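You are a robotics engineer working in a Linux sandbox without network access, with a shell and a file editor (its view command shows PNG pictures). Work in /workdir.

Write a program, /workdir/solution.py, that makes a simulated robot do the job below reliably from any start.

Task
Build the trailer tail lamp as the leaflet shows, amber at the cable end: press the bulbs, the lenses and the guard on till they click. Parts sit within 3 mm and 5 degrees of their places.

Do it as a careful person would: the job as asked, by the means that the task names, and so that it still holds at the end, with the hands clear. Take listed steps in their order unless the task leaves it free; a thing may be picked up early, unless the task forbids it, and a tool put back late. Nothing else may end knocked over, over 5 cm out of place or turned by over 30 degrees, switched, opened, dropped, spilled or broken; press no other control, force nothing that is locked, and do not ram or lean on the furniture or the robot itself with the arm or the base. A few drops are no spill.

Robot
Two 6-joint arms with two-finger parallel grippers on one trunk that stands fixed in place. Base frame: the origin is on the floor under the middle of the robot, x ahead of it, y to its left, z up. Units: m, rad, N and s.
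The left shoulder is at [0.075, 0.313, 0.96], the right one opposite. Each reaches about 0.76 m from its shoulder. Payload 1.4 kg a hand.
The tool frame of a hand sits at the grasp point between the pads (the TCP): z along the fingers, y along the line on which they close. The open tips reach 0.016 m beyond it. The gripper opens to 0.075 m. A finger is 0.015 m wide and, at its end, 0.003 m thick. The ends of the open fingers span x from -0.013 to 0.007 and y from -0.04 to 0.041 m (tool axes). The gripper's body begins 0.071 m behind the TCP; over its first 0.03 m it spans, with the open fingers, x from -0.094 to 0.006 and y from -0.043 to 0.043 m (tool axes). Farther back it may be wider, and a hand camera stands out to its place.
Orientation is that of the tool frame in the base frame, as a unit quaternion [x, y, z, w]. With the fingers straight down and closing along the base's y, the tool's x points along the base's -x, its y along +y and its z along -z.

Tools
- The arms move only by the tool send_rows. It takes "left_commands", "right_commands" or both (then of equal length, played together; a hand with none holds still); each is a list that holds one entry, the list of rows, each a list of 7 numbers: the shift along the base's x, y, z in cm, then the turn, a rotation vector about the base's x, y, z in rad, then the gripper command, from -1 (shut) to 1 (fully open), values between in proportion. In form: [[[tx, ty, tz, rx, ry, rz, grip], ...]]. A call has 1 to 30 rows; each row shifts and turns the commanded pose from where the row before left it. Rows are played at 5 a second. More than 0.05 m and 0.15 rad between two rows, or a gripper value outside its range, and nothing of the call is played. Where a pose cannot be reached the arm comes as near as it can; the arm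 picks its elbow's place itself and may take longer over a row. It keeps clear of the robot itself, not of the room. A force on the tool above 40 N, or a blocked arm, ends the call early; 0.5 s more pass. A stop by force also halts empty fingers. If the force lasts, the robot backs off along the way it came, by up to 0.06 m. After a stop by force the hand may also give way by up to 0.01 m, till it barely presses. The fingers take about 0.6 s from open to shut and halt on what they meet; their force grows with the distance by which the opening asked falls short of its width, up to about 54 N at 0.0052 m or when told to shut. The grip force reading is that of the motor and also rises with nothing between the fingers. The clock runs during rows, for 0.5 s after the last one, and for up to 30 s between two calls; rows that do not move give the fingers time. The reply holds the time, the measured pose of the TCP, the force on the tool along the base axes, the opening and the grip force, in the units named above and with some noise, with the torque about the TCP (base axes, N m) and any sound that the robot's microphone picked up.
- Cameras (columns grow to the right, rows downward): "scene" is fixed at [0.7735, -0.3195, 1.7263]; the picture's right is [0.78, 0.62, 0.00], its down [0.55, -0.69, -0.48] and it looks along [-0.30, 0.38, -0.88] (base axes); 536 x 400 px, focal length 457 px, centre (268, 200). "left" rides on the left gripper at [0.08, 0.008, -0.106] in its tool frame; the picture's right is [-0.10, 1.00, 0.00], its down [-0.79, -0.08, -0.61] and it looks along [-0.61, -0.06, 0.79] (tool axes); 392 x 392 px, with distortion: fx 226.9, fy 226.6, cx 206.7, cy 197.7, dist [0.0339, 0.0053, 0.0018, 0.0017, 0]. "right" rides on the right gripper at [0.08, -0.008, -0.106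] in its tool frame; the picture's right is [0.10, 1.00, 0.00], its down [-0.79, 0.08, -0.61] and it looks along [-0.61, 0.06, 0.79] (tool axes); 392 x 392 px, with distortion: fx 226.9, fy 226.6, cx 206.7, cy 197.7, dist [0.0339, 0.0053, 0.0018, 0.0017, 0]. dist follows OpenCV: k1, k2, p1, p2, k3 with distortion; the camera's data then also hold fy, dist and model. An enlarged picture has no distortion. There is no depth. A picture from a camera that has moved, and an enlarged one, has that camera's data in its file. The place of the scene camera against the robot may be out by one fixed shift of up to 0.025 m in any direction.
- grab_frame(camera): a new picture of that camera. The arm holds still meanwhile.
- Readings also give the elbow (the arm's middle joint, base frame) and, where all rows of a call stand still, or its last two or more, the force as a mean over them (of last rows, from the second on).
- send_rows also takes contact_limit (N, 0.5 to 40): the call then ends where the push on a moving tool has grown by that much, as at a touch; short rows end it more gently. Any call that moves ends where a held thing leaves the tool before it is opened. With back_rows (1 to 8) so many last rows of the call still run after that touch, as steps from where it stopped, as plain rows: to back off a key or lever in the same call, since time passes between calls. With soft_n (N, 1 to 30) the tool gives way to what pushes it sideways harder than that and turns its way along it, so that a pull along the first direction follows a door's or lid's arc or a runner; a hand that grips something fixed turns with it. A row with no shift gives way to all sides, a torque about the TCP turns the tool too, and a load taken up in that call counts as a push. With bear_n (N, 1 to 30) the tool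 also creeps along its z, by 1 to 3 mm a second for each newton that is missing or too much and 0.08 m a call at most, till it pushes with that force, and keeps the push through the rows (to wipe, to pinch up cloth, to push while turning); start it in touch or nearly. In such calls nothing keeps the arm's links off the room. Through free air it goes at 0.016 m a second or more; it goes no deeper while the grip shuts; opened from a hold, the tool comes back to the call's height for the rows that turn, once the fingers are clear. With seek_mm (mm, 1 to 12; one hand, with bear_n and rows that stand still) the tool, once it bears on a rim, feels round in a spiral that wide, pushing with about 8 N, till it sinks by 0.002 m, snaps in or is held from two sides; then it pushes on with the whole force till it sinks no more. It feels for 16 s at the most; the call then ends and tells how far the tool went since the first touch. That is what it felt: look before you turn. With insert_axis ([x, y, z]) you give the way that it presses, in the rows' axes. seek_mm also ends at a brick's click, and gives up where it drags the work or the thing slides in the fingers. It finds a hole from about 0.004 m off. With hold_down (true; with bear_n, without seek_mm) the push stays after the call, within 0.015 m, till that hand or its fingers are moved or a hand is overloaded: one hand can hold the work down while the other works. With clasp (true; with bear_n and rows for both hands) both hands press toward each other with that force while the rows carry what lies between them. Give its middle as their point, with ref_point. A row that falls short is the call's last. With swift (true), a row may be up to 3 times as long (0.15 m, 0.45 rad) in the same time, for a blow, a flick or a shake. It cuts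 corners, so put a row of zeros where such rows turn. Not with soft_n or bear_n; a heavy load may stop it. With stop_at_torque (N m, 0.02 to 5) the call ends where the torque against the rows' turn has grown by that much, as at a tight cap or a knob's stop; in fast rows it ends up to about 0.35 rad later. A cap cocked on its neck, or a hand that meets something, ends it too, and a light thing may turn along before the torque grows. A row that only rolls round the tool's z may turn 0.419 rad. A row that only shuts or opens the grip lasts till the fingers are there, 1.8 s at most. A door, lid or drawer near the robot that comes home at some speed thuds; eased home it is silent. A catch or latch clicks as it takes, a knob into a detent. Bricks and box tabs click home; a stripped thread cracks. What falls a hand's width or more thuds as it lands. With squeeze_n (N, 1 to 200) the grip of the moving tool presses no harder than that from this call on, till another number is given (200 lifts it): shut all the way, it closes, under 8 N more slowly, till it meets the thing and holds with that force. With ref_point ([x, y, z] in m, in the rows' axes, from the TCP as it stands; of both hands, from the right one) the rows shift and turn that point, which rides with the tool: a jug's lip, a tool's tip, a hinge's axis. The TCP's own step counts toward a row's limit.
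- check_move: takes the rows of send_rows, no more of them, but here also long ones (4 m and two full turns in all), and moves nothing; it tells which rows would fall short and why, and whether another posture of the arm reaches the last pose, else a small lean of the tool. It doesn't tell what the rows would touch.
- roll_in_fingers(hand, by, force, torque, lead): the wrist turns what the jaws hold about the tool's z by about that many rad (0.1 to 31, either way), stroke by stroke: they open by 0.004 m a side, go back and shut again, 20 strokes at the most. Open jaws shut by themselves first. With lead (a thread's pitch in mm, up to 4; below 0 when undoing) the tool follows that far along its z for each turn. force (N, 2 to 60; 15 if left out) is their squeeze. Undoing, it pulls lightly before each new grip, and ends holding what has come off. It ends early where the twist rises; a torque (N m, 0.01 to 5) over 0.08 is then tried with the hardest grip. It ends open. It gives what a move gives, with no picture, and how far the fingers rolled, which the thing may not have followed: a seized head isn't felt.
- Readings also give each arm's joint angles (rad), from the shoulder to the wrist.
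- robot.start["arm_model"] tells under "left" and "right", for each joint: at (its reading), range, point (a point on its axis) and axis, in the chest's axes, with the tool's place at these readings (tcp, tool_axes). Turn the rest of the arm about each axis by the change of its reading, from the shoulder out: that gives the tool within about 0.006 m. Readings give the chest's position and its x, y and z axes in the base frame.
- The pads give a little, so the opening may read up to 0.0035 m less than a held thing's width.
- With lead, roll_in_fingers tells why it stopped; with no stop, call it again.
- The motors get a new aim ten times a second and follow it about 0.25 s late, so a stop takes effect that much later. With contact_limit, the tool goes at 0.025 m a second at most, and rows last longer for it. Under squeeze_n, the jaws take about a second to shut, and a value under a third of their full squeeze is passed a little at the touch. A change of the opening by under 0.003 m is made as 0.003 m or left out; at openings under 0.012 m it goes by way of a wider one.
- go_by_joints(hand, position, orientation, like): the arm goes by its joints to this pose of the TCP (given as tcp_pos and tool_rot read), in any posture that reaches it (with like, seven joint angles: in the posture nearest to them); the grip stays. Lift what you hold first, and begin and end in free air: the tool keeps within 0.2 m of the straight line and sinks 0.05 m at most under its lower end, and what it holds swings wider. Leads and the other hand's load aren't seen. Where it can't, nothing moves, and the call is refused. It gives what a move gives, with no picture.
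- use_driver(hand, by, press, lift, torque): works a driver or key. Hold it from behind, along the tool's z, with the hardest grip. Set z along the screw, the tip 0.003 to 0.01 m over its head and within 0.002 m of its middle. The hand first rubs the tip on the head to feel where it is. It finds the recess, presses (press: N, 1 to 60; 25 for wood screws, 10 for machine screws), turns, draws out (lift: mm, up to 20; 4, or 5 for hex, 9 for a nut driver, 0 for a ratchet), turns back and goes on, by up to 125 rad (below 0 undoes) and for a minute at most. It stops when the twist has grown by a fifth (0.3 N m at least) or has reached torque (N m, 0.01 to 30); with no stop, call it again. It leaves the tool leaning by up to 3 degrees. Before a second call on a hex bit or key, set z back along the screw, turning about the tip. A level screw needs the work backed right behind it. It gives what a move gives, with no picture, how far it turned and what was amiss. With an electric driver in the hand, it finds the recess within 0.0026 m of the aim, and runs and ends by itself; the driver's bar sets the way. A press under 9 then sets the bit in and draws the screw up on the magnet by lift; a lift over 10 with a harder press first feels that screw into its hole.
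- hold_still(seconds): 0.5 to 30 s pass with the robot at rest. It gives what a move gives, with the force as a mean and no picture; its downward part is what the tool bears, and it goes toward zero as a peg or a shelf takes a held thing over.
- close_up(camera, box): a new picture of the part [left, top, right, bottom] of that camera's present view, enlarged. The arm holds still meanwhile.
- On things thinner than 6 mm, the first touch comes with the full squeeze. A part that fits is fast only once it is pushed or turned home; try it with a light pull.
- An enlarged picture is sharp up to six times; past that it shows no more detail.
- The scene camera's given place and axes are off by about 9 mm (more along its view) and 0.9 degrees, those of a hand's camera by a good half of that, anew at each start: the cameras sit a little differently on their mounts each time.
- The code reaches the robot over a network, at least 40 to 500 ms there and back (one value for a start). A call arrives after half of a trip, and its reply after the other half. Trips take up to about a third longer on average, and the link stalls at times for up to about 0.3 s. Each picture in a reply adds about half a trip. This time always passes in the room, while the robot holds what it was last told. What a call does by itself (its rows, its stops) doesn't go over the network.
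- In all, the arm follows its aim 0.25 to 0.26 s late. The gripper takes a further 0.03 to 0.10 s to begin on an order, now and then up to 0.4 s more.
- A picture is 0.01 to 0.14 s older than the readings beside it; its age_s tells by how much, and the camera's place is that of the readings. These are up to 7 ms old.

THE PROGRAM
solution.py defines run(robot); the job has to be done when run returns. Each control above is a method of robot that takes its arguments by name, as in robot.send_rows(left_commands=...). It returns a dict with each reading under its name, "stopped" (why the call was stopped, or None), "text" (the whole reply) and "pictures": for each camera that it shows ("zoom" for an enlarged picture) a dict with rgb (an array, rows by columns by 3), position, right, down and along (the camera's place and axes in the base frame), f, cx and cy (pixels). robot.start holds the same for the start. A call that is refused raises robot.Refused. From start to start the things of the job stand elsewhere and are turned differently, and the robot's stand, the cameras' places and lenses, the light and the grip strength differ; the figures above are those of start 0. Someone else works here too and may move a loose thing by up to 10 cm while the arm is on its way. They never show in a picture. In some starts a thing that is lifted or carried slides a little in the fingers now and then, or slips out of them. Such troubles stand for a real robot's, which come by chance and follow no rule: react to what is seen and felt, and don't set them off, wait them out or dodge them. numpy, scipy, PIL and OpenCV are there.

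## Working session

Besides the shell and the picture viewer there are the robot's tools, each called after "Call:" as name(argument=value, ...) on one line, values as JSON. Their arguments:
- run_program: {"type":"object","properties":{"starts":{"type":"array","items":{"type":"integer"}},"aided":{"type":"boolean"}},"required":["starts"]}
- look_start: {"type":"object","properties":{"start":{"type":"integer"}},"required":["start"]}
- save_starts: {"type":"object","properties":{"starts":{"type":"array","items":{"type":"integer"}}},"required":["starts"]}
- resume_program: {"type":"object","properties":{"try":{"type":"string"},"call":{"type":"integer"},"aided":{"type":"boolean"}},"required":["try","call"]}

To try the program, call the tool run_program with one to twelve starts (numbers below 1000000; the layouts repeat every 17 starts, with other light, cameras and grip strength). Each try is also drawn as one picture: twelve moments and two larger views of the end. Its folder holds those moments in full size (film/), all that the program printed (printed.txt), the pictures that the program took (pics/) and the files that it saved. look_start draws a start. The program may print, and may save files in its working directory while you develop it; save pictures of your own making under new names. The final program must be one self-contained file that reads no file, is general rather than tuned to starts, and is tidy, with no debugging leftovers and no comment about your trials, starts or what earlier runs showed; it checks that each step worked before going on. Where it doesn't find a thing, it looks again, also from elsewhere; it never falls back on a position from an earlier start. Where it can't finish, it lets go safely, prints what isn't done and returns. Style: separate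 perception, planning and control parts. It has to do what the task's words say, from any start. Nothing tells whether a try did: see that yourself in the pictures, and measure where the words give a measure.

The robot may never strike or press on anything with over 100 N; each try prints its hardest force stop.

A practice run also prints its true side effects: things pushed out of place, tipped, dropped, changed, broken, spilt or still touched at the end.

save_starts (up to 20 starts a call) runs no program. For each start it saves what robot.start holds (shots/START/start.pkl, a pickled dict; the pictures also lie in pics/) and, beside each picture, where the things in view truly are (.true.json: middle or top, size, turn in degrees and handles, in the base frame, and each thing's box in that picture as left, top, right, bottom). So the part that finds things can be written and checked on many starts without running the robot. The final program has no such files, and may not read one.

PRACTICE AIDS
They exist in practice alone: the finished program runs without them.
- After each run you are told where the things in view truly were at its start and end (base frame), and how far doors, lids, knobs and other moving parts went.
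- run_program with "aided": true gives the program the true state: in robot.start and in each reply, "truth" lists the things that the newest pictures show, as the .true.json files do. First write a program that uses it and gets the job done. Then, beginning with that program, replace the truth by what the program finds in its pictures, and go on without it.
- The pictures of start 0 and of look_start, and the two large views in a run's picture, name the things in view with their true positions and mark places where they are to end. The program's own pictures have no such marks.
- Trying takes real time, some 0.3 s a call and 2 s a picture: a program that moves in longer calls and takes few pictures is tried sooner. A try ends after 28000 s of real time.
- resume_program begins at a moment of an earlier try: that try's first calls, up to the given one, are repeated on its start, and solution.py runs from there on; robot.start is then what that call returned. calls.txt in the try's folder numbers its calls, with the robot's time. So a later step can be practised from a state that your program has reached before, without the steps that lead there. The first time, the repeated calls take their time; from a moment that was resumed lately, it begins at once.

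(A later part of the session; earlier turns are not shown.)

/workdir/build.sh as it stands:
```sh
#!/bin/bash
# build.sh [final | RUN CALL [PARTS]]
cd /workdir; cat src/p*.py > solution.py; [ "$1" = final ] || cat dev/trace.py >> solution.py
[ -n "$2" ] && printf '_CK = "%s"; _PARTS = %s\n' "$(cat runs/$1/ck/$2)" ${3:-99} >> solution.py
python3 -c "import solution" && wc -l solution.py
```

Call:
run_program(starts=[150,133,159,160,161,162,163,164,165,167])

```text
start 150: the program ran to its end; ended at 1512 s after 683 calls; force stops 1, the hardest at 40 N; side effects: none; picture: runs/067_start150/film.png
truly, at the start (base frame, m): tail lamp housing middle [0.458, 0.096, 0.757], turned -49.0 degrees; reflector middle [0.442, 0.446, 0.751], turned 116.0 degrees; reflector middle [0.31, 0.288, 0.751], turned 82.0 degrees; reflector middle [0.401, 0.355, 0.751], turned -97.0 degrees; reflector middle [0.234, 0.338, 0.751], turned -56.0 degrees; amber bulb middle [0.357, -0.072, 0.75], turned 122.0 degrees; amber lens middle [0.608, -0.167, 0.763], turned -44.0 degrees; clear bulb middle [0.215, 0.127, 0.75], turned -168.0 degrees; red lens middle [0.738, -0.175, 0.763], turned 172.0 degrees; clear bulb middle [0.445, -0.07, 0.765], turned -45.0 degrees; red lens middle [0.634, -0.082, 0.763], turned 50.0 degrees; clear bulb middle [0.284, -0.012, 0.751], turned -113.0 degrees; white lens middle [0.721, 0.03, 0.763], turned -33.0 degrees; stone guard middle [0.556, 0.181, 0.771], turned -44.0 degrees; leaflet middle [0.779, 0.224, 0.873], turned -54.0 degrees
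truly, at the end (base frame, m): tail lamp housing middle [0.456, 0.098, 0.757], turned -49.0 degrees; reflector middle [0.536, 0.007, 0.769], turned 164.0 degrees; amber lens middle [0.402, 0.16, 0.785], turned -84.0 degrees; clear bulb middle [0.536, 0.006, 0.778], turned 121.0 degrees; red lens middle [0.492, 0.058, 0.785], turned -93.0 degrees; red lens middle [0.447, 0.109, 0.785], turned 127.0 degrees; white lens middle [0.536, 0.006, 0.785], turned -2.0 degrees; stone guard middle [0.469, 0.083, 0.789], turned -49.0 degrees; solenoid plunger middle [-0.166, 0.887, 0.77], turned -45.0 degrees
Setback: the left arm was stopped: stopped in row 3 (left hand): the force on the tool passed its limit at 40 N (the readings are from after the stop); the commanded pose is now the measured one
Setback: the lens did not go into its seat
The lamp is built.

start 133: the program ran to its end; ended at 1870 s after 602 calls; force stops 0; side effects: none; picture: runs/067_start133/film.png
truly, at the start (base frame, m): tail lamp housing middle [0.458, 0.097, 0.757], turned -49.0 degrees; reflector middle [0.442, 0.446, 0.751], turned 116.0 degrees; reflector middle [0.31, 0.288, 0.751], turned 82.0 degrees; reflector middle [0.401, 0.355, 0.751], turned -97.0 degrees; reflector middle [0.234, 0.338, 0.751], turned -56.0 degrees; amber bulb middle [0.357, -0.072, 0.75], turned 122.0 degrees; amber lens middle [0.608, -0.167, 0.763], turned -44.0 degrees; clear bulb middle [0.215, 0.127, 0.75], turned -168.0 degrees; red lens middle [0.738, -0.175, 0.763], turned 172.0 degrees; clear bulb middle [0.445, -0.07, 0.765], turned -45.0 degrees; red lens middle [0.634, -0.082, 0.763], turned 50.0 degrees; clear bulb middle [0.285, -0.012, 0.751], turned -113.0 degrees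; white lens middle [0.721, 0.03, 0.763], turned -33.0 degrees; stone guard middle [0.556, 0.181, 0.771], turned -44.0 degrees
truly, at the end (base frame, m): tail lamp housing middle [0.459, 0.096, 0.757], turned -49.0 degrees; reflector middle [0.405, 0.158, 0.769], turned -25.0 degrees; reflector middle [0.494, 0.056, 0.769], turned 134.0 degrees; reflector middle [0.449, 0.107, 0.769], turned 137.0 degrees; reflector middle [0.538, 0.003, 0.769], turned 113.0 degrees; amber bulb middle [0.405, 0.158, 0.778], turned -177.0 degrees; amber lens middle [0.608, -0.167, 0.763], turned -44.0 degrees; clear bulb middle [0.158, 0.135, 0.751], turned 5.0 degrees; red lens middle [0.738, -0.175, 0.763], turned 172.0 degrees; clear bulb middle [0.45, 0.107, 0.778], turned -73.0 degrees; red lens middle [0.634, -0.082, 0.763], turned 50.0 degrees; clear bulb middle [0.494, 0.055, 0.778], turned 162.0 degrees; white lens middle [0.721, 0.03, 0.763], turned -33.0 degrees; stone guard middle [0.556, 0.181, 0.771], turned -44.0 degrees; end cover middle [-0.191, 0.735, 0.755], turned -45.0 degrees
Setback: the left arm was stopped: stopped in row 9 (left hand): the held thing left the tool; the commanded pose is now the measured one
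Setback: no bulb for this place can be taken
Setback: no bulb for this place can be taken
Setback: no bulb for this place can be taken
Setback: no bulb for this place can be taken
Setback: no bulb for this place can be taken
Setback: no bulb for this place can be taken
Setback: no bulb for this place can be taken
Setback: no bulb for this place can be taken
Setback: no bulb for this place can be taken
Setback: no bulb for this place can be taken
Not done: clear bulb, amber lens, red lens, red lens, clear lens, guard

start 159: the program ran to its end; ended at 1195 s after 596 calls; force stops 0; side effects: none; picture: runs/067_start159/film.png
truly, at the start (base frame, m): tail lamp housing middle [0.453, -0.281, 0.757], turned -90.0 degrees; reflector middle [0.542, 0.063, 0.751], turned 173.0 degrees; reflector middle [0.379, 0.114, 0.751], turned -119.0 degrees; reflector middle [0.461, 0.085, 0.751], turned 173.0 degrees; reflector middle [0.292, -0.023, 0.751], turned 10.0 degrees; amber bulb middle [0.315, -0.308, 0.765], turned -90.0 degrees; amber lens middle [0.346, -0.608, 0.763], turned 41.0 degrees; clear bulb middle [0.351, -0.243, 0.75], turned -152.0 degrees; red lens middle [0.573, -0.681, 0.763], turned -171.0 degrees; clear bulb middle [0.312, -0.46, 0.75], turned 174.0 degrees; red lens middle [0.462, -0.624, 0.763], turned 35.0 degrees; clear bulb middle [0.315, -0.252, 0.765], turned -90.0 degrees; white lens middle [0.593, -0.513, 0.763], turned 131.0 degrees; stone guard middle [0.581, -0.282, 0.771], turned 105.0 degrees
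truly, at the end (base frame, m): tail lamp housing middle [0.453, -0.281, 0.757], turned -90.0 degrees; reflector middle [0.452, -0.402, 0.769], turned 46.0 degrees; amber bulb middle [0.454, -0.199, 0.778], turned 122.0 degrees; amber lens middle [0.454, -0.199, 0.785], turned 70.0 degrees; clear bulb middle [0.452, -0.403, 0.778], turned 104.0 degrees; red lens middle [0.453, -0.335, 0.785], turned -56.0 degrees; clear bulb middle [0.453, -0.335, 0.778], turned 111.0 degrees; red lens middle [0.454, -0.267, 0.785], turned 157.0 degrees; clear bulb middle [0.454, -0.267, 0.778], turned 113.0 degrees; white lens middle [0.452, -0.403, 0.785], turned 79.0 degrees; stone guard middle [0.453, -0.301, 0.789], turned 89.0 degrees
Setback: the reflector is not where it was
The lamp is built.

start 160: the program ran to its end; ended at 1543 s after 694 calls; force stops 0; side effects: none; picture: runs/067_start160/film.png
truly, at the start (base frame, m): tail lamp housing middle [0.38, -0.26, 0.757], turned -90.0 degrees; reflector middle [0.186, -0.331, 0.751], turned -128.0 degrees; reflector middle [0.483, 0.003, 0.751], turned -17.0 degrees; reflector middle [0.636, -0.028, 0.751], turned 146.0 degrees; reflector middle [0.577, -0.101, 0.751], turned -172.0 degrees; amber bulb middle [0.265, -0.308, 0.765], turned -90.0 degrees; amber lens middle [0.281, -0.541, 0.763], turned 122.0 degrees; clear bulb middle [0.3, -0.207, 0.751], turned -115.0 degrees; red lens middle [0.587, -0.636, 0.763], turned -96.0 degrees; clear bulb middle [0.299, -0.412, 0.75], turned -149.0 degrees; red lens middle [0.494, -0.607, 0.763], turned -26.0 degrees; clear bulb middle [0.265, -0.252, 0.765], turned -90.0 degrees; white lens middle [0.598, -0.522, 0.763], turned -128.0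 degrees; stone guard middle [0.52, -0.316, 0.771], turned 80.0 degrees
truly, at the end (base frame, m): tail lamp housing middle [0.38, -0.26, 0.757], turned -90.0 degrees; reflector middle [0.379, -0.383, 0.769], turned 138.0 degrees; reflector middle [0.38, -0.246, 0.769], turned 137.0 degrees; amber bulb middle [0.38, -0.178, 0.778], turned -86.0 degrees; amber lens middle [0.38, -0.178, 0.785], turned 112.0 degrees; clear bulb middle [0.379, -0.382, 0.778], turned 104.0 degrees; red lens middle [0.379, -0.314, 0.785], turned -133.0 degrees; clear bulb middle [0.379, -0.314, 0.778], turned 107.0 degrees; red lens middle [0.38, -0.246, 0.785], turned -36.0 degrees; clear bulb middle [0.38, -0.246, 0.778], turned 83.0 degrees; white lens middle [0.379, -0.382, 0.785], turned -52.0 degrees; stone guard middle [0.38, -0.28, 0.789], turned 90.0 degrees
Setback: the bulb did not go into its seat
The lamp is built.

start 161: the program ran to its end; ended at 1484 s after 688 calls; force stops 0; side effects: none; picture: runs/067_start161/film.png
truly, at the start (base frame, m): tail lamp housing middle [0.38, 0.24, 0.757], turned -90.0 degrees; reflector middle [0.191, 0.29, 0.751], turned -20.0 degrees; reflector middle [0.459, 0.506, 0.751], turned -19.0 degrees; reflector middle [0.572, 0.391, 0.751], turned 17.0 degrees; reflector middle [0.446, 0.595, 0.751], turned 39.0 degrees; amber bulb middle [0.265, 0.192, 0.765], turned -90.0 degrees; amber lens middle [0.437, -0.143, 0.763], turned -120.0 degrees; clear bulb middle [0.304, 0.311, 0.75], turned -66.0 degrees; red lens middle [0.633, -0.183, 0.763], turned -4.0 degrees; clear bulb middle [0.314, 0.115, 0.75], turned -8.0 degrees; red lens middle [0.483, 0.053, 0.763], turned -71.0 degrees; clear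 bulb middle [0.265, 0.248, 0.765], turned -90.0 degrees; white lens middle [0.602, -0.088, 0.763], turned -26.0 degrees; stone guard middle [0.493, 0.269, 0.771], turned 90.0 degrees; leaflet middle [0.757, 0.3, 0.873], turned -89.0 degrees
truly, at the end (base frame, m): tail lamp housing middle [0.38, 0.239, 0.757], turned -90.0 degrees; reflector middle [0.38, 0.117, 0.769], turned -159.0 degrees; amber lens middle [0.38, 0.321, 0.785], turned -111.0 degrees; red lens middle [0.38, 0.185, 0.785], turned -4.0 degrees; clear bulb middle [0.38, 0.117, 0.778], turned -10.0 degrees; red lens middle [0.38, 0.253, 0.785], turned -28.0 degrees; white lens middle [0.38, 0.117, 0.785], turned -35.0 degrees; stone guard middle [0.38, 0.219, 0.789], turned 90.0 degrees
Setback: the bulb did not go into its seat
The lamp is built.

start 162: the program ran to its end; ended at 1541 s after 682 calls; force stops 0; side effects: none; picture: runs/067_start162/film.png
truly, at the start (base frame, m): tail lamp housing middle [0.446, 0.087, 0.757], turned -94.0 degrees; reflector middle [0.32, 0.251, 0.751], turned -35.0 degrees; reflector middle [0.602, 0.324, 0.751], turned -48.0 degrees; reflector middle [0.461, 0.396, 0.751], turned -17.0 degrees; reflector middle [0.525, 0.321, 0.751], turned -82.0 degrees; amber bulb middle [0.262, 0.012, 0.75], turned -110.0 degrees; amber lens middle [0.428, -0.269, 0.763], turned 174.0 degrees; clear bulb middle [0.246, 0.159, 0.75], turned -169.0 degrees; red lens middle [0.574, -0.367, 0.763], turned -102.0 degrees; clear bulb middle [0.33, -0.13, 0.75], turned -126.0 degrees; red lens middle [0.454, -0.182, 0.763], turned -7.0 degrees; clear bulb middle [0.257, -0.046, 0.75], turned -132.0 degrees; white lens middle [0.608,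 -0.118, 0.763], turned -36.0 degrees; stone guard middle [0.567, 0.097, 0.771], turned -82.0 degrees
truly, at the end (base frame, m): tail lamp housing middle [0.446, 0.087, 0.757], turned -94.0 degrees; reflector middle [0.438, -0.035, 0.769], turned -128.0 degrees; amber lens middle [0.452, 0.168, 0.785], turned 144.0 degrees; red lens middle [0.443, 0.033, 0.785], turned -53.0 degrees; red lens middle [0.447, 0.101, 0.785], turned 91.0 degrees; clear bulb middle [0.438, -0.035, 0.778], turned -171.0 degrees; white lens middle [0.438, -0.035, 0.785], turned -22.0 degrees; stone guard middle [0.445, 0.067, 0.789], turned -94.0 degrees
Setback: the reflector did not go into its seat
Setback: the bulb did not go into its seat
Setback: the guard has been moved
Setback: the lens did not go into its seat
The lamp is built.

start 163: the program ran to its end; ended at 1460 s after 658 calls; force stops 0; side effects: none; picture: runs/067_start163/film.png
truly, at the start (base frame, m): tail lamp housing middle [0.392, -0.243, 0.757], turned -89.0 degrees; reflector middle [0.588, -0.296, 0.751], turned -100.0 degrees; reflector middle [0.275, -0.115, 0.751], turned 42.0 degrees; reflector middle [0.44, -0.011, 0.751], turned -6.0 degrees; reflector middle [0.564, 0.035, 0.751], turned 139.0 degrees; amber bulb middle [0.305, -0.302, 0.75], turned -30.0 degrees; amber lens middle [0.379, -0.607, 0.763], turned -67.0 degrees; clear bulb middle [0.308, -0.19, 0.75], turned 135.0 degrees; red lens middle [0.386, -0.712, 0.763], turned 126.0 degrees; clear bulb middle [0.325, -0.462, 0.75], turned 135.0 degrees; red lens middle [0.476, -0.528, 0.763], turned -82.0 degrees; clear bulb middle [0.265, -0.252, 0.765], turned -90.0 degrees; white lens middle [0.652,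 -0.476, 0.763], turned -110.0 degrees; stone guard middle [0.501, -0.286, 0.771], turned -87.0 degrees
truly, at the end (base frame, m): tail lamp housing middle [0.392, -0.243, 0.757], turned -89.0 degrees; reflector middle [0.393, -0.297, 0.769], turned 174.0 degrees; reflector middle [0.391, -0.161, 0.769], turned -125.0 degrees; amber bulb middle [0.39, -0.161, 0.778], turned 171.0 degrees; amber lens middle [0.39, -0.161, 0.785], turned -16.0 degrees; clear bulb middle [0.395, -0.365, 0.778], turned 134.0 degrees; red lens middle [0.394, -0.297, 0.785], turned 157.0 degrees; clear bulb middle [0.394, -0.297, 0.778], turned 104.0 degrees; red lens middle [0.392, -0.229, 0.785], turned 113.0 degrees; clear bulb middle [0.392, -0.229, 0.778], turned -93.0 degrees; white lens middle [0.395, -0.365, 0.785], turned -169.0 degrees; stone guard middle [0.393, -0.263, 0.789], turned -89.0 degrees
Setback: the reflector is not where it was
The lamp is built.

start 164: the program ran to its end; ended at 1640 s after 721 calls; force stops 0; side effects: none; picture: runs/067_start164/film.png
truly, at the start (base frame, m): tail lamp housing middle [0.39, -0.287, 0.757], turned -85.0 degrees; reflector middle [0.345, -0.055, 0.751], turned -58.0 degrees; reflector middle [0.524, 0.103, 0.751], turned -148.0 degrees; reflector middle [0.342, 0.046, 0.751], turned 156.0 degrees; reflector middle [0.548, -0.095, 0.751], turned 17.0 degrees; amber bulb middle [0.223, -0.331, 0.751], turned 63.0 degrees; amber lens middle [0.316, -0.671, 0.763], turned -102.0 degrees; clear bulb middle [0.265, -0.196, 0.765], turned -90.0 degrees; red lens middle [0.471, -0.646, 0.763], turned 110.0 degrees; clear bulb middle [0.268, -0.466, 0.75], turned 154.0 degrees; red lens middle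 [0.256, -0.585, 0.763], turned 28.0 degrees; clear bulb middle [0.209, -0.275, 0.75], turned -130.0 degrees; white lens middle [0.425, -0.558, 0.763], turned 9.0 degrees; stone guard middle [0.546, -0.32, 0.771], turned -103.0 degrees
truly, at the end (base frame, m): tail lamp housing middle [0.391, -0.287, 0.757], turned -85.0 degrees; reflector middle [0.401, -0.409, 0.769], turned 128.0 degrees; amber bulb middle [0.384, -0.206, 0.778], turned 142.0 degrees; amber lens middle [0.384, -0.206, 0.785], turned 126.0 degrees; clear bulb middle [0.39, -0.273, 0.778], turned 82.0 degrees; red lens middle [0.396, -0.341, 0.785], turned 139.0 degrees; clear bulb middle [0.396, -0.341, 0.778], turned 139.0 degrees; red lens middle [0.39, -0.273, 0.785], turned -113.0 degrees; clear bulb middle [0.402, -0.409, 0.778], turned 135.0 degrees; white lens middle [0.402, -0.409, 0.785], turned 47.0 degrees; stone guard middle [0.393, -0.307, 0.789], turned -85.0 degrees
Setback: the reflector is not where it was
Setback: the right arm was stopped: stopped in row 12 (right hand): the held thing left the tool; the commanded pose is now the measured one
The lamp is built.

start 165: the program ran to its end; ended at 1687 s after 685 calls; force stops 1, the hardest at 40 N; side effects: none; picture: runs/067_start165/film.png
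truly, at the start (base frame, m): tail lamp housing middle [0.389, 0.088, 0.757], turned -49.0 degrees; reflector middle [0.276, 0.498, 0.751], turned -124.0 degrees; reflector middle [0.411, 0.342, 0.751], turned -2.0 degrees; reflector middle [0.614, 0.158, 0.751], turned -133.0 degrees; reflector middle [0.343, 0.397, 0.751], turned -5.0 degrees; amber bulb middle [0.334, -0.03, 0.765], turned -45.0 degrees; amber lens middle [0.648, -0.291, 0.763], turned 78.0 degrees; clear bulb middle [0.186, 0.147, 0.75], turned -108.0 degrees; red lens middle [0.774, -0.198, 0.763], turned -46.0 degrees; clear bulb middle [0.432, -0.119, 0.75], turned -73.0 degrees; red lens middle [0.513, -0.156, 0.763], turned -11.0 degrees; clear bulb middle [0.258, 0.091, 0.75], turned 33.0 degrees; white lens middle [0.571, -0.07, 0.763], turned 42.0 degrees; stone guard middle [0.489, 0.143, 0.771], turned -42.0 degrees; leaflet middle [0.61, 0.381, 0.873], turned -45.0 degrees
truly, at the end (base frame, m): tail lamp housing middle [0.389, 0.087, 0.757], turned -48.0 degrees; reflector middle [0.47, -0.004, 0.769], turned 151.0 degrees; amber lens middle [0.335, 0.149, 0.785], turned 147.0 degrees; clear bulb middle [0.47, -0.004, 0.778], turned 148.0 degrees; red lens middle [0.425, 0.047, 0.785], turned 32.0 degrees; red lens middle [0.38, 0.098, 0.785], turned 96.0 degrees; white lens middle [0.47, -0.004, 0.785], turned 105.0 degrees; stone guard middle [0.403, 0.072, 0.789], turned -48.0 degrees; end cover middle [-0.262, 0.735, 0.755], turned -45.0 degrees; carb cleaner can middle [0.219, 0.87, 0.838], turned -36.0 degrees
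Setback: the guard has been moved
Setback: the bulb is not where it was
Setback: the left arm was stopped: stopped in row 2 (left hand): the force on the tool passed its limit at 40 N (the readings are from after the stop); the commanded pose is now the measured one
The lamp is built.

start 167: the program ran to its end; ended at 1658 s after 701 calls; force stops 0; side effects: none; picture: runs/067_start167/film.png
truly, at the start (base frame, m): tail lamp housing middle [0.458, 0.097, 0.757], turned -49.0 degrees; reflector middle [0.442, 0.446, 0.751], turned 116.0 degrees; reflector middle [0.31, 0.288, 0.751], turned 82.0 degrees; reflector middle [0.401, 0.355, 0.751], turned -97.0 degrees; reflector middle [0.234, 0.338, 0.751], turned -56.0 degrees; amber bulb middle [0.357, -0.072, 0.75], turned 122.0 degrees; amber lens middle [0.608, -0.167, 0.763], turned -44.0 degrees; clear bulb middle [0.215, 0.127, 0.75], turned -168.0 degrees; red lens middle [0.738, -0.175, 0.763], turned 172.0 degrees; clear bulb middle [0.445, -0.07, 0.765], turned -45.0 degrees; red lens middle [0.634, -0.082, 0.763], turned 50.0 degrees; clear bulb middle [0.285, -0.012, 0.751], turned -113.0 degrees; white lens middle [0.721, 0.03, 0.763], turned -33.0 degrees; stone guard middle [0.556, 0.181, 0.771], turned -44.0 degrees
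truly, at the end (base frame, m): tail lamp housing middle [0.459, 0.095, 0.757], turned -49.0 degrees; reflector middle [0.538, 0.002, 0.769], turned 161.0 degrees; amber lens middle [0.405, 0.157, 0.785], turned -94.0 degrees; clear bulb middle [0.538, 0.002, 0.778], turned 126.0 degrees; red lens middle [0.494, 0.054, 0.785], turned -122.0 degrees; red lens middle [0.45, 0.105, 0.785], turned 112.0 degrees; white lens middle [0.538, 0.002, 0.785], turned 15.0 degrees; stone guard middle [0.472, 0.08, 0.789], turned -49.0 degrees; end cover middle [-0.191, 0.735, 0.755], turned -45.0 degrees; field yoke middle [-0.258, 0.824, 0.774], turned -45.0 degrees; solenoid plunger middle [-0.166, 0.887, 0.77], turned -45.0 degrees
Setback: the bulb did not go into its seat
Setback: the lens did not go into its seat
Setback: the lens did not go into its seat
The lamp is built.
```

```bash
cd /workdir && for r in 067_start150 067_start165 063_start133; do echo "#### $r"; grep -v "fit bulb" runs/$r/trace.txt | grep -B7 -A9 "passed its limit.*\]"  | cut -c1-250; done; echo; grep -v "fit bulb" runs/067_start133/trace.txt | grep -B12 -A12 "left the tool.*\]" | cut -c1-200
```

```text
#### 067_start150
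 313     in hand [-1.2 -0.2  1.7 -9.8 13.5 -9.2]
 316     miss 4.3/2.2 4.0/2.5 4.0/2.5
 316  PRESS left cost 0.5 tilt 29 az -48 at [484.  51. 786.] w 0
 318     scene guard 0.92 [ 0.  -1.7  1.9]
 319     fit housing sup 0.79 q 0.47 [-0.   0.5  0.6] [ 6. -2. -4.] creep 0.2
 321     shut 0.0
 331     miss 2.1/6.5 1.0/-2.3 0.4/0.2 |
 331       TEXT ['stopped in row 3 (left hand): the force on the tool passed its limit at 40 N (the readings are from after the stop); the commanded pose is now the measured one']
 331 !!! SETBACK the left arm was stopped: stopped in row 3 (left hand): the force on the tool passed its limit at 40 N (the readings are from after the stop); the commanded pose is now the measured one
 331  PRESS left cost 0.5 tilt 29 az -14 at [484.  51. 786.] w 0
 333     scene guard 0.91 [-0.1 -1.2  1.6]
 334     fit housing sup 0.70 q 0.49 [ 0.6 -0.8 -0.7] [-6.  3.  5.] creep 0.4
 336     shut 0.0
 345     miss 6.7/19.8 0.2/-1.0 |
 345       TEXT ['heard: snap']
 346     push 2.9,-1.2,-0.7(-1,2,6) 2.3,-0.6,-1.2(0,0,8) 1.5,-1.0,-1.6(-0,1,11) 1.0,0.1,-2.1(2,-1,14) -0.1,0.4,-2.9(-2,2,18) -0.9,0.8,-3.7(1,1,20) 3.4,-1.5,-0.4(-2,2,5)
 347 === FIT bulb clear 0.102 t=760
#### 067_start165
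 414     in hand [ 0.5 -0.   0.2 -7.2 -2.7  3.2]
 417     miss 0.5/-0.1 0.4/-0.0 0.4/-0.0
 417  PRESS left cost 0.5 tilt 29 az -48 at [461.  -1. 786.] w 0
 419     scene guard 0.88 [ 0.3 -0.7 -0.1]
 420     fit housing sup 0.74 q 0.26 [ 0.7 -0.3  0.9] [4. 1. 2.] creep 0.2
 422     shut 0.0
 431     miss 2.5/5.0 0.3/0.9 |
 431       TEXT ['heard: snap', 'stopped in row 2 (left hand): the force on the tool passed its limit at 40 N (the readings are from after the stop); the commanded pose is now the measured one']
 431 !!! SETBACK the left arm was stopped: stopped in row 2 (left hand): the force on the tool passed its limit at 40 N (the readings are from after the stop); the commanded pose is now the measured one
 431 === FIT lens amber -0.102 t=1042
 431  FETCH right cost 1.2 tilt 41 az -23 at [ 642. -286.  740.] w 56
 437     fit lens sup 0.81 q 0.88 [ 3.5 -2.5  0.8] [  2.   6. -43.] creep 0.3
 441     miss 1.4/2.1 1.6/-0.5 0.8/-0.3 |
 441     fit lens sup 0.79 q 0.85 [-1.   0.8  2.4] [  5.  -5. -14.] creep 0.3
 443     miss 0.9/0.1 |
 443     fit lens sup 0.77 q 0.84 [-0.2 -0.   2.3] [ -0.  -6. -14.] creep 0.3
 446     miss v 0.2/-0.8 0.2/-0.8
#### 063_start133
 435     in hand [  0.5  -0.1   0.7 -25.   -3.3   8.2]
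 438     miss 1.0/1.4 1.0/1.5 1.0/1.5
 438  PRESS left cost 0.8 tilt 42 az -49 at [553.  10. 786.] w 0
 440     scene guard 0.80 [-0.4 -0.9  0.5]
 441     fit housing sup 0.83 q 0.25 [1.3 0.1 1.1] [  8.   6. -11.] creep 0.3
 443     shut 0.0
 455     miss 2.9/6.5 1.9/-0.4 0.9/1.3 1.7/-0.2 0.3/-0.9 |
 455       TEXT ['stopped in row 4 (left hand): the force on the tool passed its limit at 40 N (the readings are from after the stop); the commanded pose is now the measured one']
 455 !!! SETBACK the left arm was stopped: stopped in row 4 (left hand): the force on the tool passed its limit at 40 N (the readings are from after the stop); the commanded pose is now the measured one
 455  PRESS left cost 0.8 tilt 42 az -15 at [554.   9. 786.] w 0
 457     scene guard 0.85 [ 0.2  0.4 -1.1]
 458     fit housing sup 0.64 q 0.24 [-3.5  6.1  0.9] [ 4. -0.  5.] creep 0.1
 460     shut 0.0
 470     miss 5.5/20.7 1.2/0.4 1.2/0.9 0.6/-0.3 |
 470     push 1.4,-0.2,-0.8(-0,0,5) 1.4,-0.7,-1.4(1,-1,8) 6.0,-2.1,-5.4(-1,1,8) 7.1,-1.0,-7.7(1,-0,11) 8.7,-2.7,-4.3(-2,2,0)
 471  PRESS left cost 0.8 tilt 42 az -14 at [550.  15. 786.] w 0
 473     scene guard 0.89 [ 0.5  0.8 -1.4]

 328  PRESS left cost 0.5 tilt 29 az -49 at [509.  62. 786.] w 0
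 330     scene guard 0.86 [ 0.7  1.3 -1.9]
 331     fit housing sup 0.80 q 0.58 [ 0.9 -0.9  0.7] [ 4. -9.  2.] creep 0.1
 333     shut 0.0
 345     miss 6.1/19.0 1.1/-0.3 1.4/-0.7 1.1/-1.4 0.7/0.4 |
 345       TEXT ['heard: snap']
 346     push 1.6,-0.1,-1.3(-1,1,5) 1.2,0.2,-1.8(-1,-0,8) 0.8,-1.6,-2.2(-2,1,11) 1.0,-0.5,-2.6(-1,0,14) 0.1,-0.7,-3.1(1,-1,16) -0.4,1.1,-3.8(1,0,20) 2.0,-1.3,-0.8(-4,3,3)
 347 === FIT bulb clear 0.102 t=750
 347  FETCH left cost 1.1 tilt -28 az 65 at [235. 143. 752.] w 24
 354     miss 1.6/2.1 0.5/-0.3 |
 357     miss v 1.3/-0.6 1.3/-0.6
 357     shut 22.7
 358       TEXT ['stopped in row 9 (left hand): the held thing left the tool; the commanded pose is now the measured one']
 358 !!! SETBACK the left arm was stopped: stopped in row 9 (left hand): the held thing left the tool; the commanded pose is now the measured one
 358 !!! LOST bulb [233.4 144.  780.4]
 364   search [249. 154. 760.] lea0.97(718,173) gua0.84(573,188) lenr0.88(753,-169) lenr0.88(649,-75) lena0.88(622,-160) lenc0.84(737,36) blo0.82(401,-3) | miss ['bulbclear'] cpu 16
 386   tops 3 [] cpu 20
 391   search [259. 156. 760.] lea0.97(718,173) gua0.84(573,188) lenr0.88(753,-169) lenr0.88(649,-75) lena0.88(622,-160) lenc0.84(737,36) blo0.82(401,-3) bulc0.84(173,151) | miss [] cpu 16
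 391  FETCH None
 391  CLEAR None
 391 !!! LOST bulb [173.7 151.4 752. ]
 391 !!! SETBACK no bulb for this place can be taken
 397   search [238. 126. 760.] lea0.97(718,173) gua0.84(573,188) lenr0.88(753,-169) lenr0.88(649,-75) lena0.88(622,-160) lenc0.84(737,36) blo0.91(399,-3) | miss ['bulbclear'] cpu 18
 402   search [202. 169. 760.] lea0.97(718,173) gua0.84(573,188) lenr0.88(753,-169) lenr0.88(649,-75) lena0.88(622,-160) lenc0.84(737,36) blo0.91(399,-3) | miss ['bulbclear'] cpu 16
 410   search [188. 123. 760.] lea0.97(718,173) gua0.84(573,188) lenr0.88(753,-169) lenr0.88(649,-75) lena0.88(622,-160) lenc0.84(737,36) blo0.91(399,-3) bulc0.75(171,151) | miss [] cpu 8
```

```bash
cd /workdir && sed -n 20,181p src/p5a_arm.py; grep -n -B2 -A8 "presses\|^def pressing\|^def fingers_on" src/p4b_planner.py | head -90
```

```text
    part: Thing
    hold: Hold          # as the planner takes it to be
    tcp: np.ndarray     # in the part's frame, as last seen
    firm: bool          # whether the hold is good enough to fit the part
    measured: bool = False  # whether it has been seen since it last touched anything
    refusals: int = 0   # how often it would not go in, held like this


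def mosaic(robot, camera, count):
    """A camera's whole view, put together from count x count enlarged parts."""
    size = np.array(robot.start["pictures"][camera]["rgb"].shape[1::-1])
    tile = size / count + 2
    corners = [np.array(cell) / (count - 1) * (size - tile) for cell in itertools.product(range(count), repeat=2)]
    boxes = [[int(round(v)) for v in (*corner, *corner + tile)] for corner in corners]
    return stitch([robot.close_up(camera=camera, box=box)["pictures"]["zoom"] for box in boxes])


def close_up(robot, camera, whole, centre, radius):
    """An enlarged picture of a ball about centre; whole is a view from where the camera is now."""
    half = np.clip(radius * whole.scale(centre), whole.size[1] / 12, whole.size[1] / 2)
    middle = np.clip(whole.project(centre), half, whole.size - half)
    box = [int(round(v)) for v in (*middle - half, *middle + half)]
    return robot.close_up(camera=camera, box=box)["pictures"]["zoom"]


class Arm:
    """Moves one arm to true poses, closing the loop on its readings, and takes its pictures."""
    # The joints come to rest where expected only if each has just moved one way, against its friction and its play.
    RUN_UP = 0.026      # the way down that does this for the joints that bear the weight
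    SWAY = np.array([0.02, 0, 0, 0, 0.03, 0.03])     # the turns that do it for the others
    STIFFNESS = np.array([80, 80, 80, 15, 10, 10])  # of the joints, in N m per rad
    HARDEST_PUSH = 35.0

    def __init__(self, robot, side):
        self.robot, self.side = robot, side
        self.lag = np.zeros(6)      # how far the joints stay short of their command on the way down
        self.load, self.grip, self.clicks = None, 1.0, 0
        self.read(robot.start)
        self.command = forward(side, self.q)
        self.model = ArmModel(side, inverse(self.command) @ given_pose(robot.start["pictures"][side]))

    def read(self, reply):
        """Takes in a reply's readings; the joint angles are refined by the finer reading of the TCP."""
        azimuth, shoulder, _, elbow, pitch, yaw, roll = reply[self.side + "_joint angles"]
        mirror = -1 if self.side == "left" else 1
        q = np.array([mirror * azimuth, shoulder, elbow, pitch, -mirror * (np.pi / 2 - yaw), mirror * roll])
        points, axes, tcp = skeleton(self.side, q)
        jacobian = np.r_[np.cross(axes, tcp[:3, 3] - points).T / 0.0001, axes.T / 0.0008, np.eye(6) / 0.0007]
        turn = Rotation.from_quat(reply[self.side + "_tool_rot"]).as_matrix() @ tcp[:3, :3].T
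        error = np.r_[(reply[self.side + "_tcp_pos"] - tcp[:3, 3]) / 0.0001, rot_log(turn) / 0.0008, np.zeros(6)]
        self.q, self.width = q + np.linalg.lstsq(jacobian, error, rcond=None)[0], reply[self.side + "_width"]
        self.force = np.array(reply[self.side + "_contact_force"])
        self.clicks += any(word in str(reply.get("heard")) for word in ("snap", "click"))

    @property
    def tcp(self):
        return self.model.tcp(self.q)

    @property
    def load_points(self):
        return apply(inverse(self.load.tcp), self.load.part.shape.points) if self.load else NO_LOAD

    def send(self, poses, **options):
        """Plays commanded poses, given in the frame of the readings. The rows are rounded as the robot rounds them."""
        rows, last = [], self.command
        for m in poses:
            for parts in range(int(np.divide(gap(m, last), (0.045, 0.14)).max()) + 1, 0, -1):
                rest = [m[:3, 3] - last[:3, 3], rot_log(m[:3, :3] @ last[:3, :3].T)]
                shift, turn = np.round(np.divide(rest, parts), 4)
                last = pose(rot_exp(turn) @ last[:3, :3], last[:3, 3] + shift)
                rows.append(([float(v) for v in (*shift * 100, *turn, self.grip)], last))
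        for first in range(0, len(rows), 30):
            batch = rows[first:first + 30]
            try:
                reply = self.robot.send_rows(**{self.side + "_commands": [[row for row, _ in batch]]}, **options)
            except self.robot.Refused as refusal:
                raise Setback(f"the {self.side} arm's rows were refused: {refusal}") from refusal
            self.read(reply)
            if reply["stopped"] or "out of reach" in reply["text"]:
                self.command = forward(self.side, self.q)
                raise Setback(f"the {self.side} arm was stopped: {reply['stopped'] or 'out of reach'}")
            self.command = batch[-1][1]

    def drive(self, postures):
        """Goes through postures, a row for each, and gives the arm time to come to rest."""
        if not np.isfinite(postures).all():
            raise Setback(f"the {self.side} arm does not reach that far")
        poses = forward(self.side, np.clip(postures, JOINT_LOW + 0.002, JOINT_HIGH - 0.002))
        self.send([*poses, *[poses[-1]] * 3])

    def follow(self, waypoints):
        """Goes through joint waypoints, easing in and out."""
        corners = np.array([self.q, *waypoints])
        lengths = np.r_[0, np.cumsum(joint_distance(corners[1:], corners[:-1]) + 1e-6)]
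        t = np.linspace(0, 1, int(lengths[-1] / 0.1) + 3)[1:]
        marks = lengths[-1] * (0.5 * t + 0.25 * (1 - np.cos(np.pi * t)))
        path = np.array([np.interp(marks, lengths, joint) for joint in corners.T]).T
        self.drive(np.r_[path + np.outer(1 - t, self.lag) + np.outer(t, self.SWAY),
                         corners[-1] + np.outer((1, 0.7, 0.4, 0.15, 0), self.SWAY)])
        self.lag = np.clip(corners[-1] - self.q, -0.06, 0.06)

    def glide(self, tcp, *heights, step=0.004):
        """Goes from height to height on the way up from a working pose."""
        marks = [np.linspace(a, b, int(abs(b - a) / step) + 2)[1:] for a, b in zip(heights, heights[1:])]
        self.drive(self.model.joints(lifted(self.model, tcp, np.concatenate([heights[:1], *marks]))) + self.lag)

    def slide(self, start, end):
        """Goes straight from one pose to another that is turned alike."""
        self.drive(self.model.joints(np.linspace(start, end, 12)) + self.lag)

    def miss(self, tcp, points):
        """How far points that ride with the hand are from where they would be at this pose: sideways, and above."""
        errors = apply(self.tcp, points) - apply(tcp, points)
        return np.hypot(*errors.T[:2]).max(), errors[:, 2].mean()

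    def settle(self, tcp, height, points, tolerance):
        """Comes down to a height above a working pose, again and again, till the points are in their places."""
        goal = lifted(self.model, tcp, height)
        way = self.model.joints(lifted(self.model, tcp, height + self.RUN_UP * np.r_[0.5, 1, np.linspace(1, 0, 8)]))
        reach = flat_distance(goal[:3, 3], ARM_FOOT[self.side])
        way = way[-1] + (way - way[-1]) * np.interp(reach, (0.42, 0.6), (1, 2))     # friction grows with the load
        sway = np.where(way[1] - way[-1] < -0.005, -self.SWAY, self.SWAY)
        sway[1] = min(0, way[-1, 1] - way[1, 1] - 0.05)     # near full stretch the way down hardly turns the shoulder
        way += np.outer((0.5, 1, 1, 0.75, 0.5, 0.25, 0, 0, 0, 0), sway)
        lag, before = self.lag, np.inf
        for attempt, gain in enumerate((1.0, 0.7, 0.6, 0.5, 0.5, 0.5, 0.5, 0.5, 0.5, 0.5)):
            self.drive(way + self.lag)
            sideways, above = self.miss(goal, points)
            if max(sideways, abs(above) / 3) < tolerance * max(1, attempt / 3):
                return
            if above > max(0.006, 0.7 * before) and self.force[2] > 8:
                self.lag = lag
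                self.glide(tcp, height, RISE)
                raise Blocked(f"something is in the way of the {self.side} hand")
            self.lag, before = np.clip(self.lag - gain * (self.q - way[-1]), -0.1, 0.1), abs(above)
        raise Setback(f"the {self.side} hand does not come to rest where it should")

    def lower(self, tcp, start, end, points, drift=np.inf):
        """Goes down from one height to another, and on till the points are there, are borne, or drift off sideways."""
        self.glide(tcp, start, end, step=0.003)
        goal, depth = lifted(self.model, tcp, end), end
        for _ in range(3):
            sideways, above = self.miss(goal, points)
            if not 0.001 < above < 0.016 or sideways > drift or depth < end - 0.008:
                break
            self.glide(tcp, depth, depth - min(above, 0.005), step=0.002)
            depth -= min(above, 0.005)
        return self.miss(goal, points)

    def shares(self, point):
        """How far each joint has to be sent beyond its place for each newton with which a point of the hand is to push.

        A command that just went deeper would also push sideways.
        """
        joints, axes, read = skeleton(self.side, self.q)
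        return np.cross(axes, apply(read, point) - joints) / self.STIFFNESS[:, None]

    def drag(self, tcp, shift):
        """Bears lightly on what is under the fingertips, and goes by shift."""
        way = self.model.joints(shifted(tcp, np.outer(np.r_[0, 0, 0, np.linspace(0, 1, 8)], shift)))
        self.drive(way + self.lag - self.shares(FINGERTIPS[0]) @ (3 * UP))

26-
27-
28:def presses(top, lean=np.eye(3)):
29-    return [hold((0, 0), top, tilt, 0.005 if tilt < 10 else 0.0065, 0.016, 0.015 * tilt, lean)
30-            for tilt in (8, 18, 30, 42)]
31-
32-
33-def around_cap(globe_hold, slack):
34-    """A hold on a bulb's globe, widened and centred so that the fingers also pass by its cap."""
35-    cap = np.concatenate([ring(np.interp(z, *np.transpose(Bulb.CAP)[::-1]), z, 16)[:, :3]
36-                          for z in np.linspace(Bulb.FOOT, Bulb.NECK, 12)])
--
107-    holds: list
108-    spare_holds: list   # only good for laying it down elsewhere
109:    presses: list       # the shut fingers on its top
110-    turns: np.ndarray   # about its own axis, that make no difference
111-
112-
113-METHODS = {
114-    REFLECTOR: Method(0.029, 0.039, 20, [hold((0.046, 0.059), 0.0185, tilt, tip_middle(tilt), 0.01) for tilt in TILTS],
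115-                      [*fallen_holds((0.046, 0.059), 0.01, 0.011, 0.0035),
116-                       *(hold((0.046, 0.059), *rim, -0.003, 0.0145, 8) for rim in ((0.02, 0), (0.002, 180)))],
117-                      [], circle(72)),
118:    BULB: Method(0.054, 0.065, 15, bulb_holds(), list(lying_bulb_holds()), presses(Bulb.RADIUS), circle(72)),
119-    LENS: Method(0.025, 0.045, 25,
120-                 [hold((0.056, 0.07), 0.026, tilt, tip_middle(tilt) / 2, 0.007) for tilt in TILTS]
121-                 + [hold((0.054, 0.07), 0.036, 59, -0.004, 0.008, 1)],
122:                 list(fallen_holds((0.056, 0.07), 0.007, 0.02, 0.018)), presses(Lens.HEIGHT), circle(72)),
123:    GUARD: Method(0.021, 0.038, 40, CROSSBAR_HOLDS, RAIL_HOLDS, presses(Guard.HEIGHT, ACROSS), circle(2))}
124-
125-
126-@dataclass
127-class Move:
128-    """A way for one arm to meet a part: the part's pose, turned about its own axis to suit, and the hold."""
129-    cost: float
130-    side: str
131-    part: np.ndarray
--
333-    def press(self, part):
334-        """The move that sets shut fingers on a part's top; None if there is none."""
335:        return self.meet(part, METHODS[part.shape].presses)
336-
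337-    def chances(self, shapes):
338-        """How likely it is that a missing thing of one of these shapes is at each point of the search grid."""
339-        bench, chances = self.bench, 0
340-        for shape in shapes:
341-            hints, spread = [thing.middle for thing in bench.lost if thing.shape is shape], 0.07
342-            if not hints and shape in (LEAFLET, GUARD, BLOCK, BULB):
343-                hints = [apply(self.behind_housing(), (0, {LEAFLET: 0.25, GUARD: 0.11}.get(shape, -0.11), 0))]
```

```bash
cd /workdir && ./build.sh final && cp -r src /tmp/src_068 && diff /tmp/solution_065.py solution.py; grep -c -i -E "pickle|truth|trace" solution.py
```

```text
2737 solution.py
660a661
>     least_likeness = 0.55   # and of one that bears a find out
816c817
<     seat, contrast = 0.022, 0.015
---
>     seat, contrast, least_likeness = 0.022, 0.015, 0.45     # the white one hardly shows against the leaflet
1138c1139
<         hull = ConvexHull([self.housing.middle[:2], *self.ground], qhull_options="QJ").equations
---
>         hull = ConvexHull([*self.housing.solids[0].points[:, :2], *self.ground], qhull_options="QJ").equations
1301c1302
<         """A find counts for less if one like it has been refuted."""
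---
>         """A find counts for less if one like it has been refuted, or if a lost part would have had to stray far."""
1305c1306,1307
<         return 0.8 if refuted else 1.0
---
>         astray = self.is_lost(found.shape) and self.beyond_ground(found.middle) > 0.25
>         return 0.8 if refuted or astray else 1.0
2353c2355
<         if fit.quality < 0.55 and fit.support < 0.6:
---
>         if fit.quality < shape.least_likeness and fit.support < 0.6:
0
```

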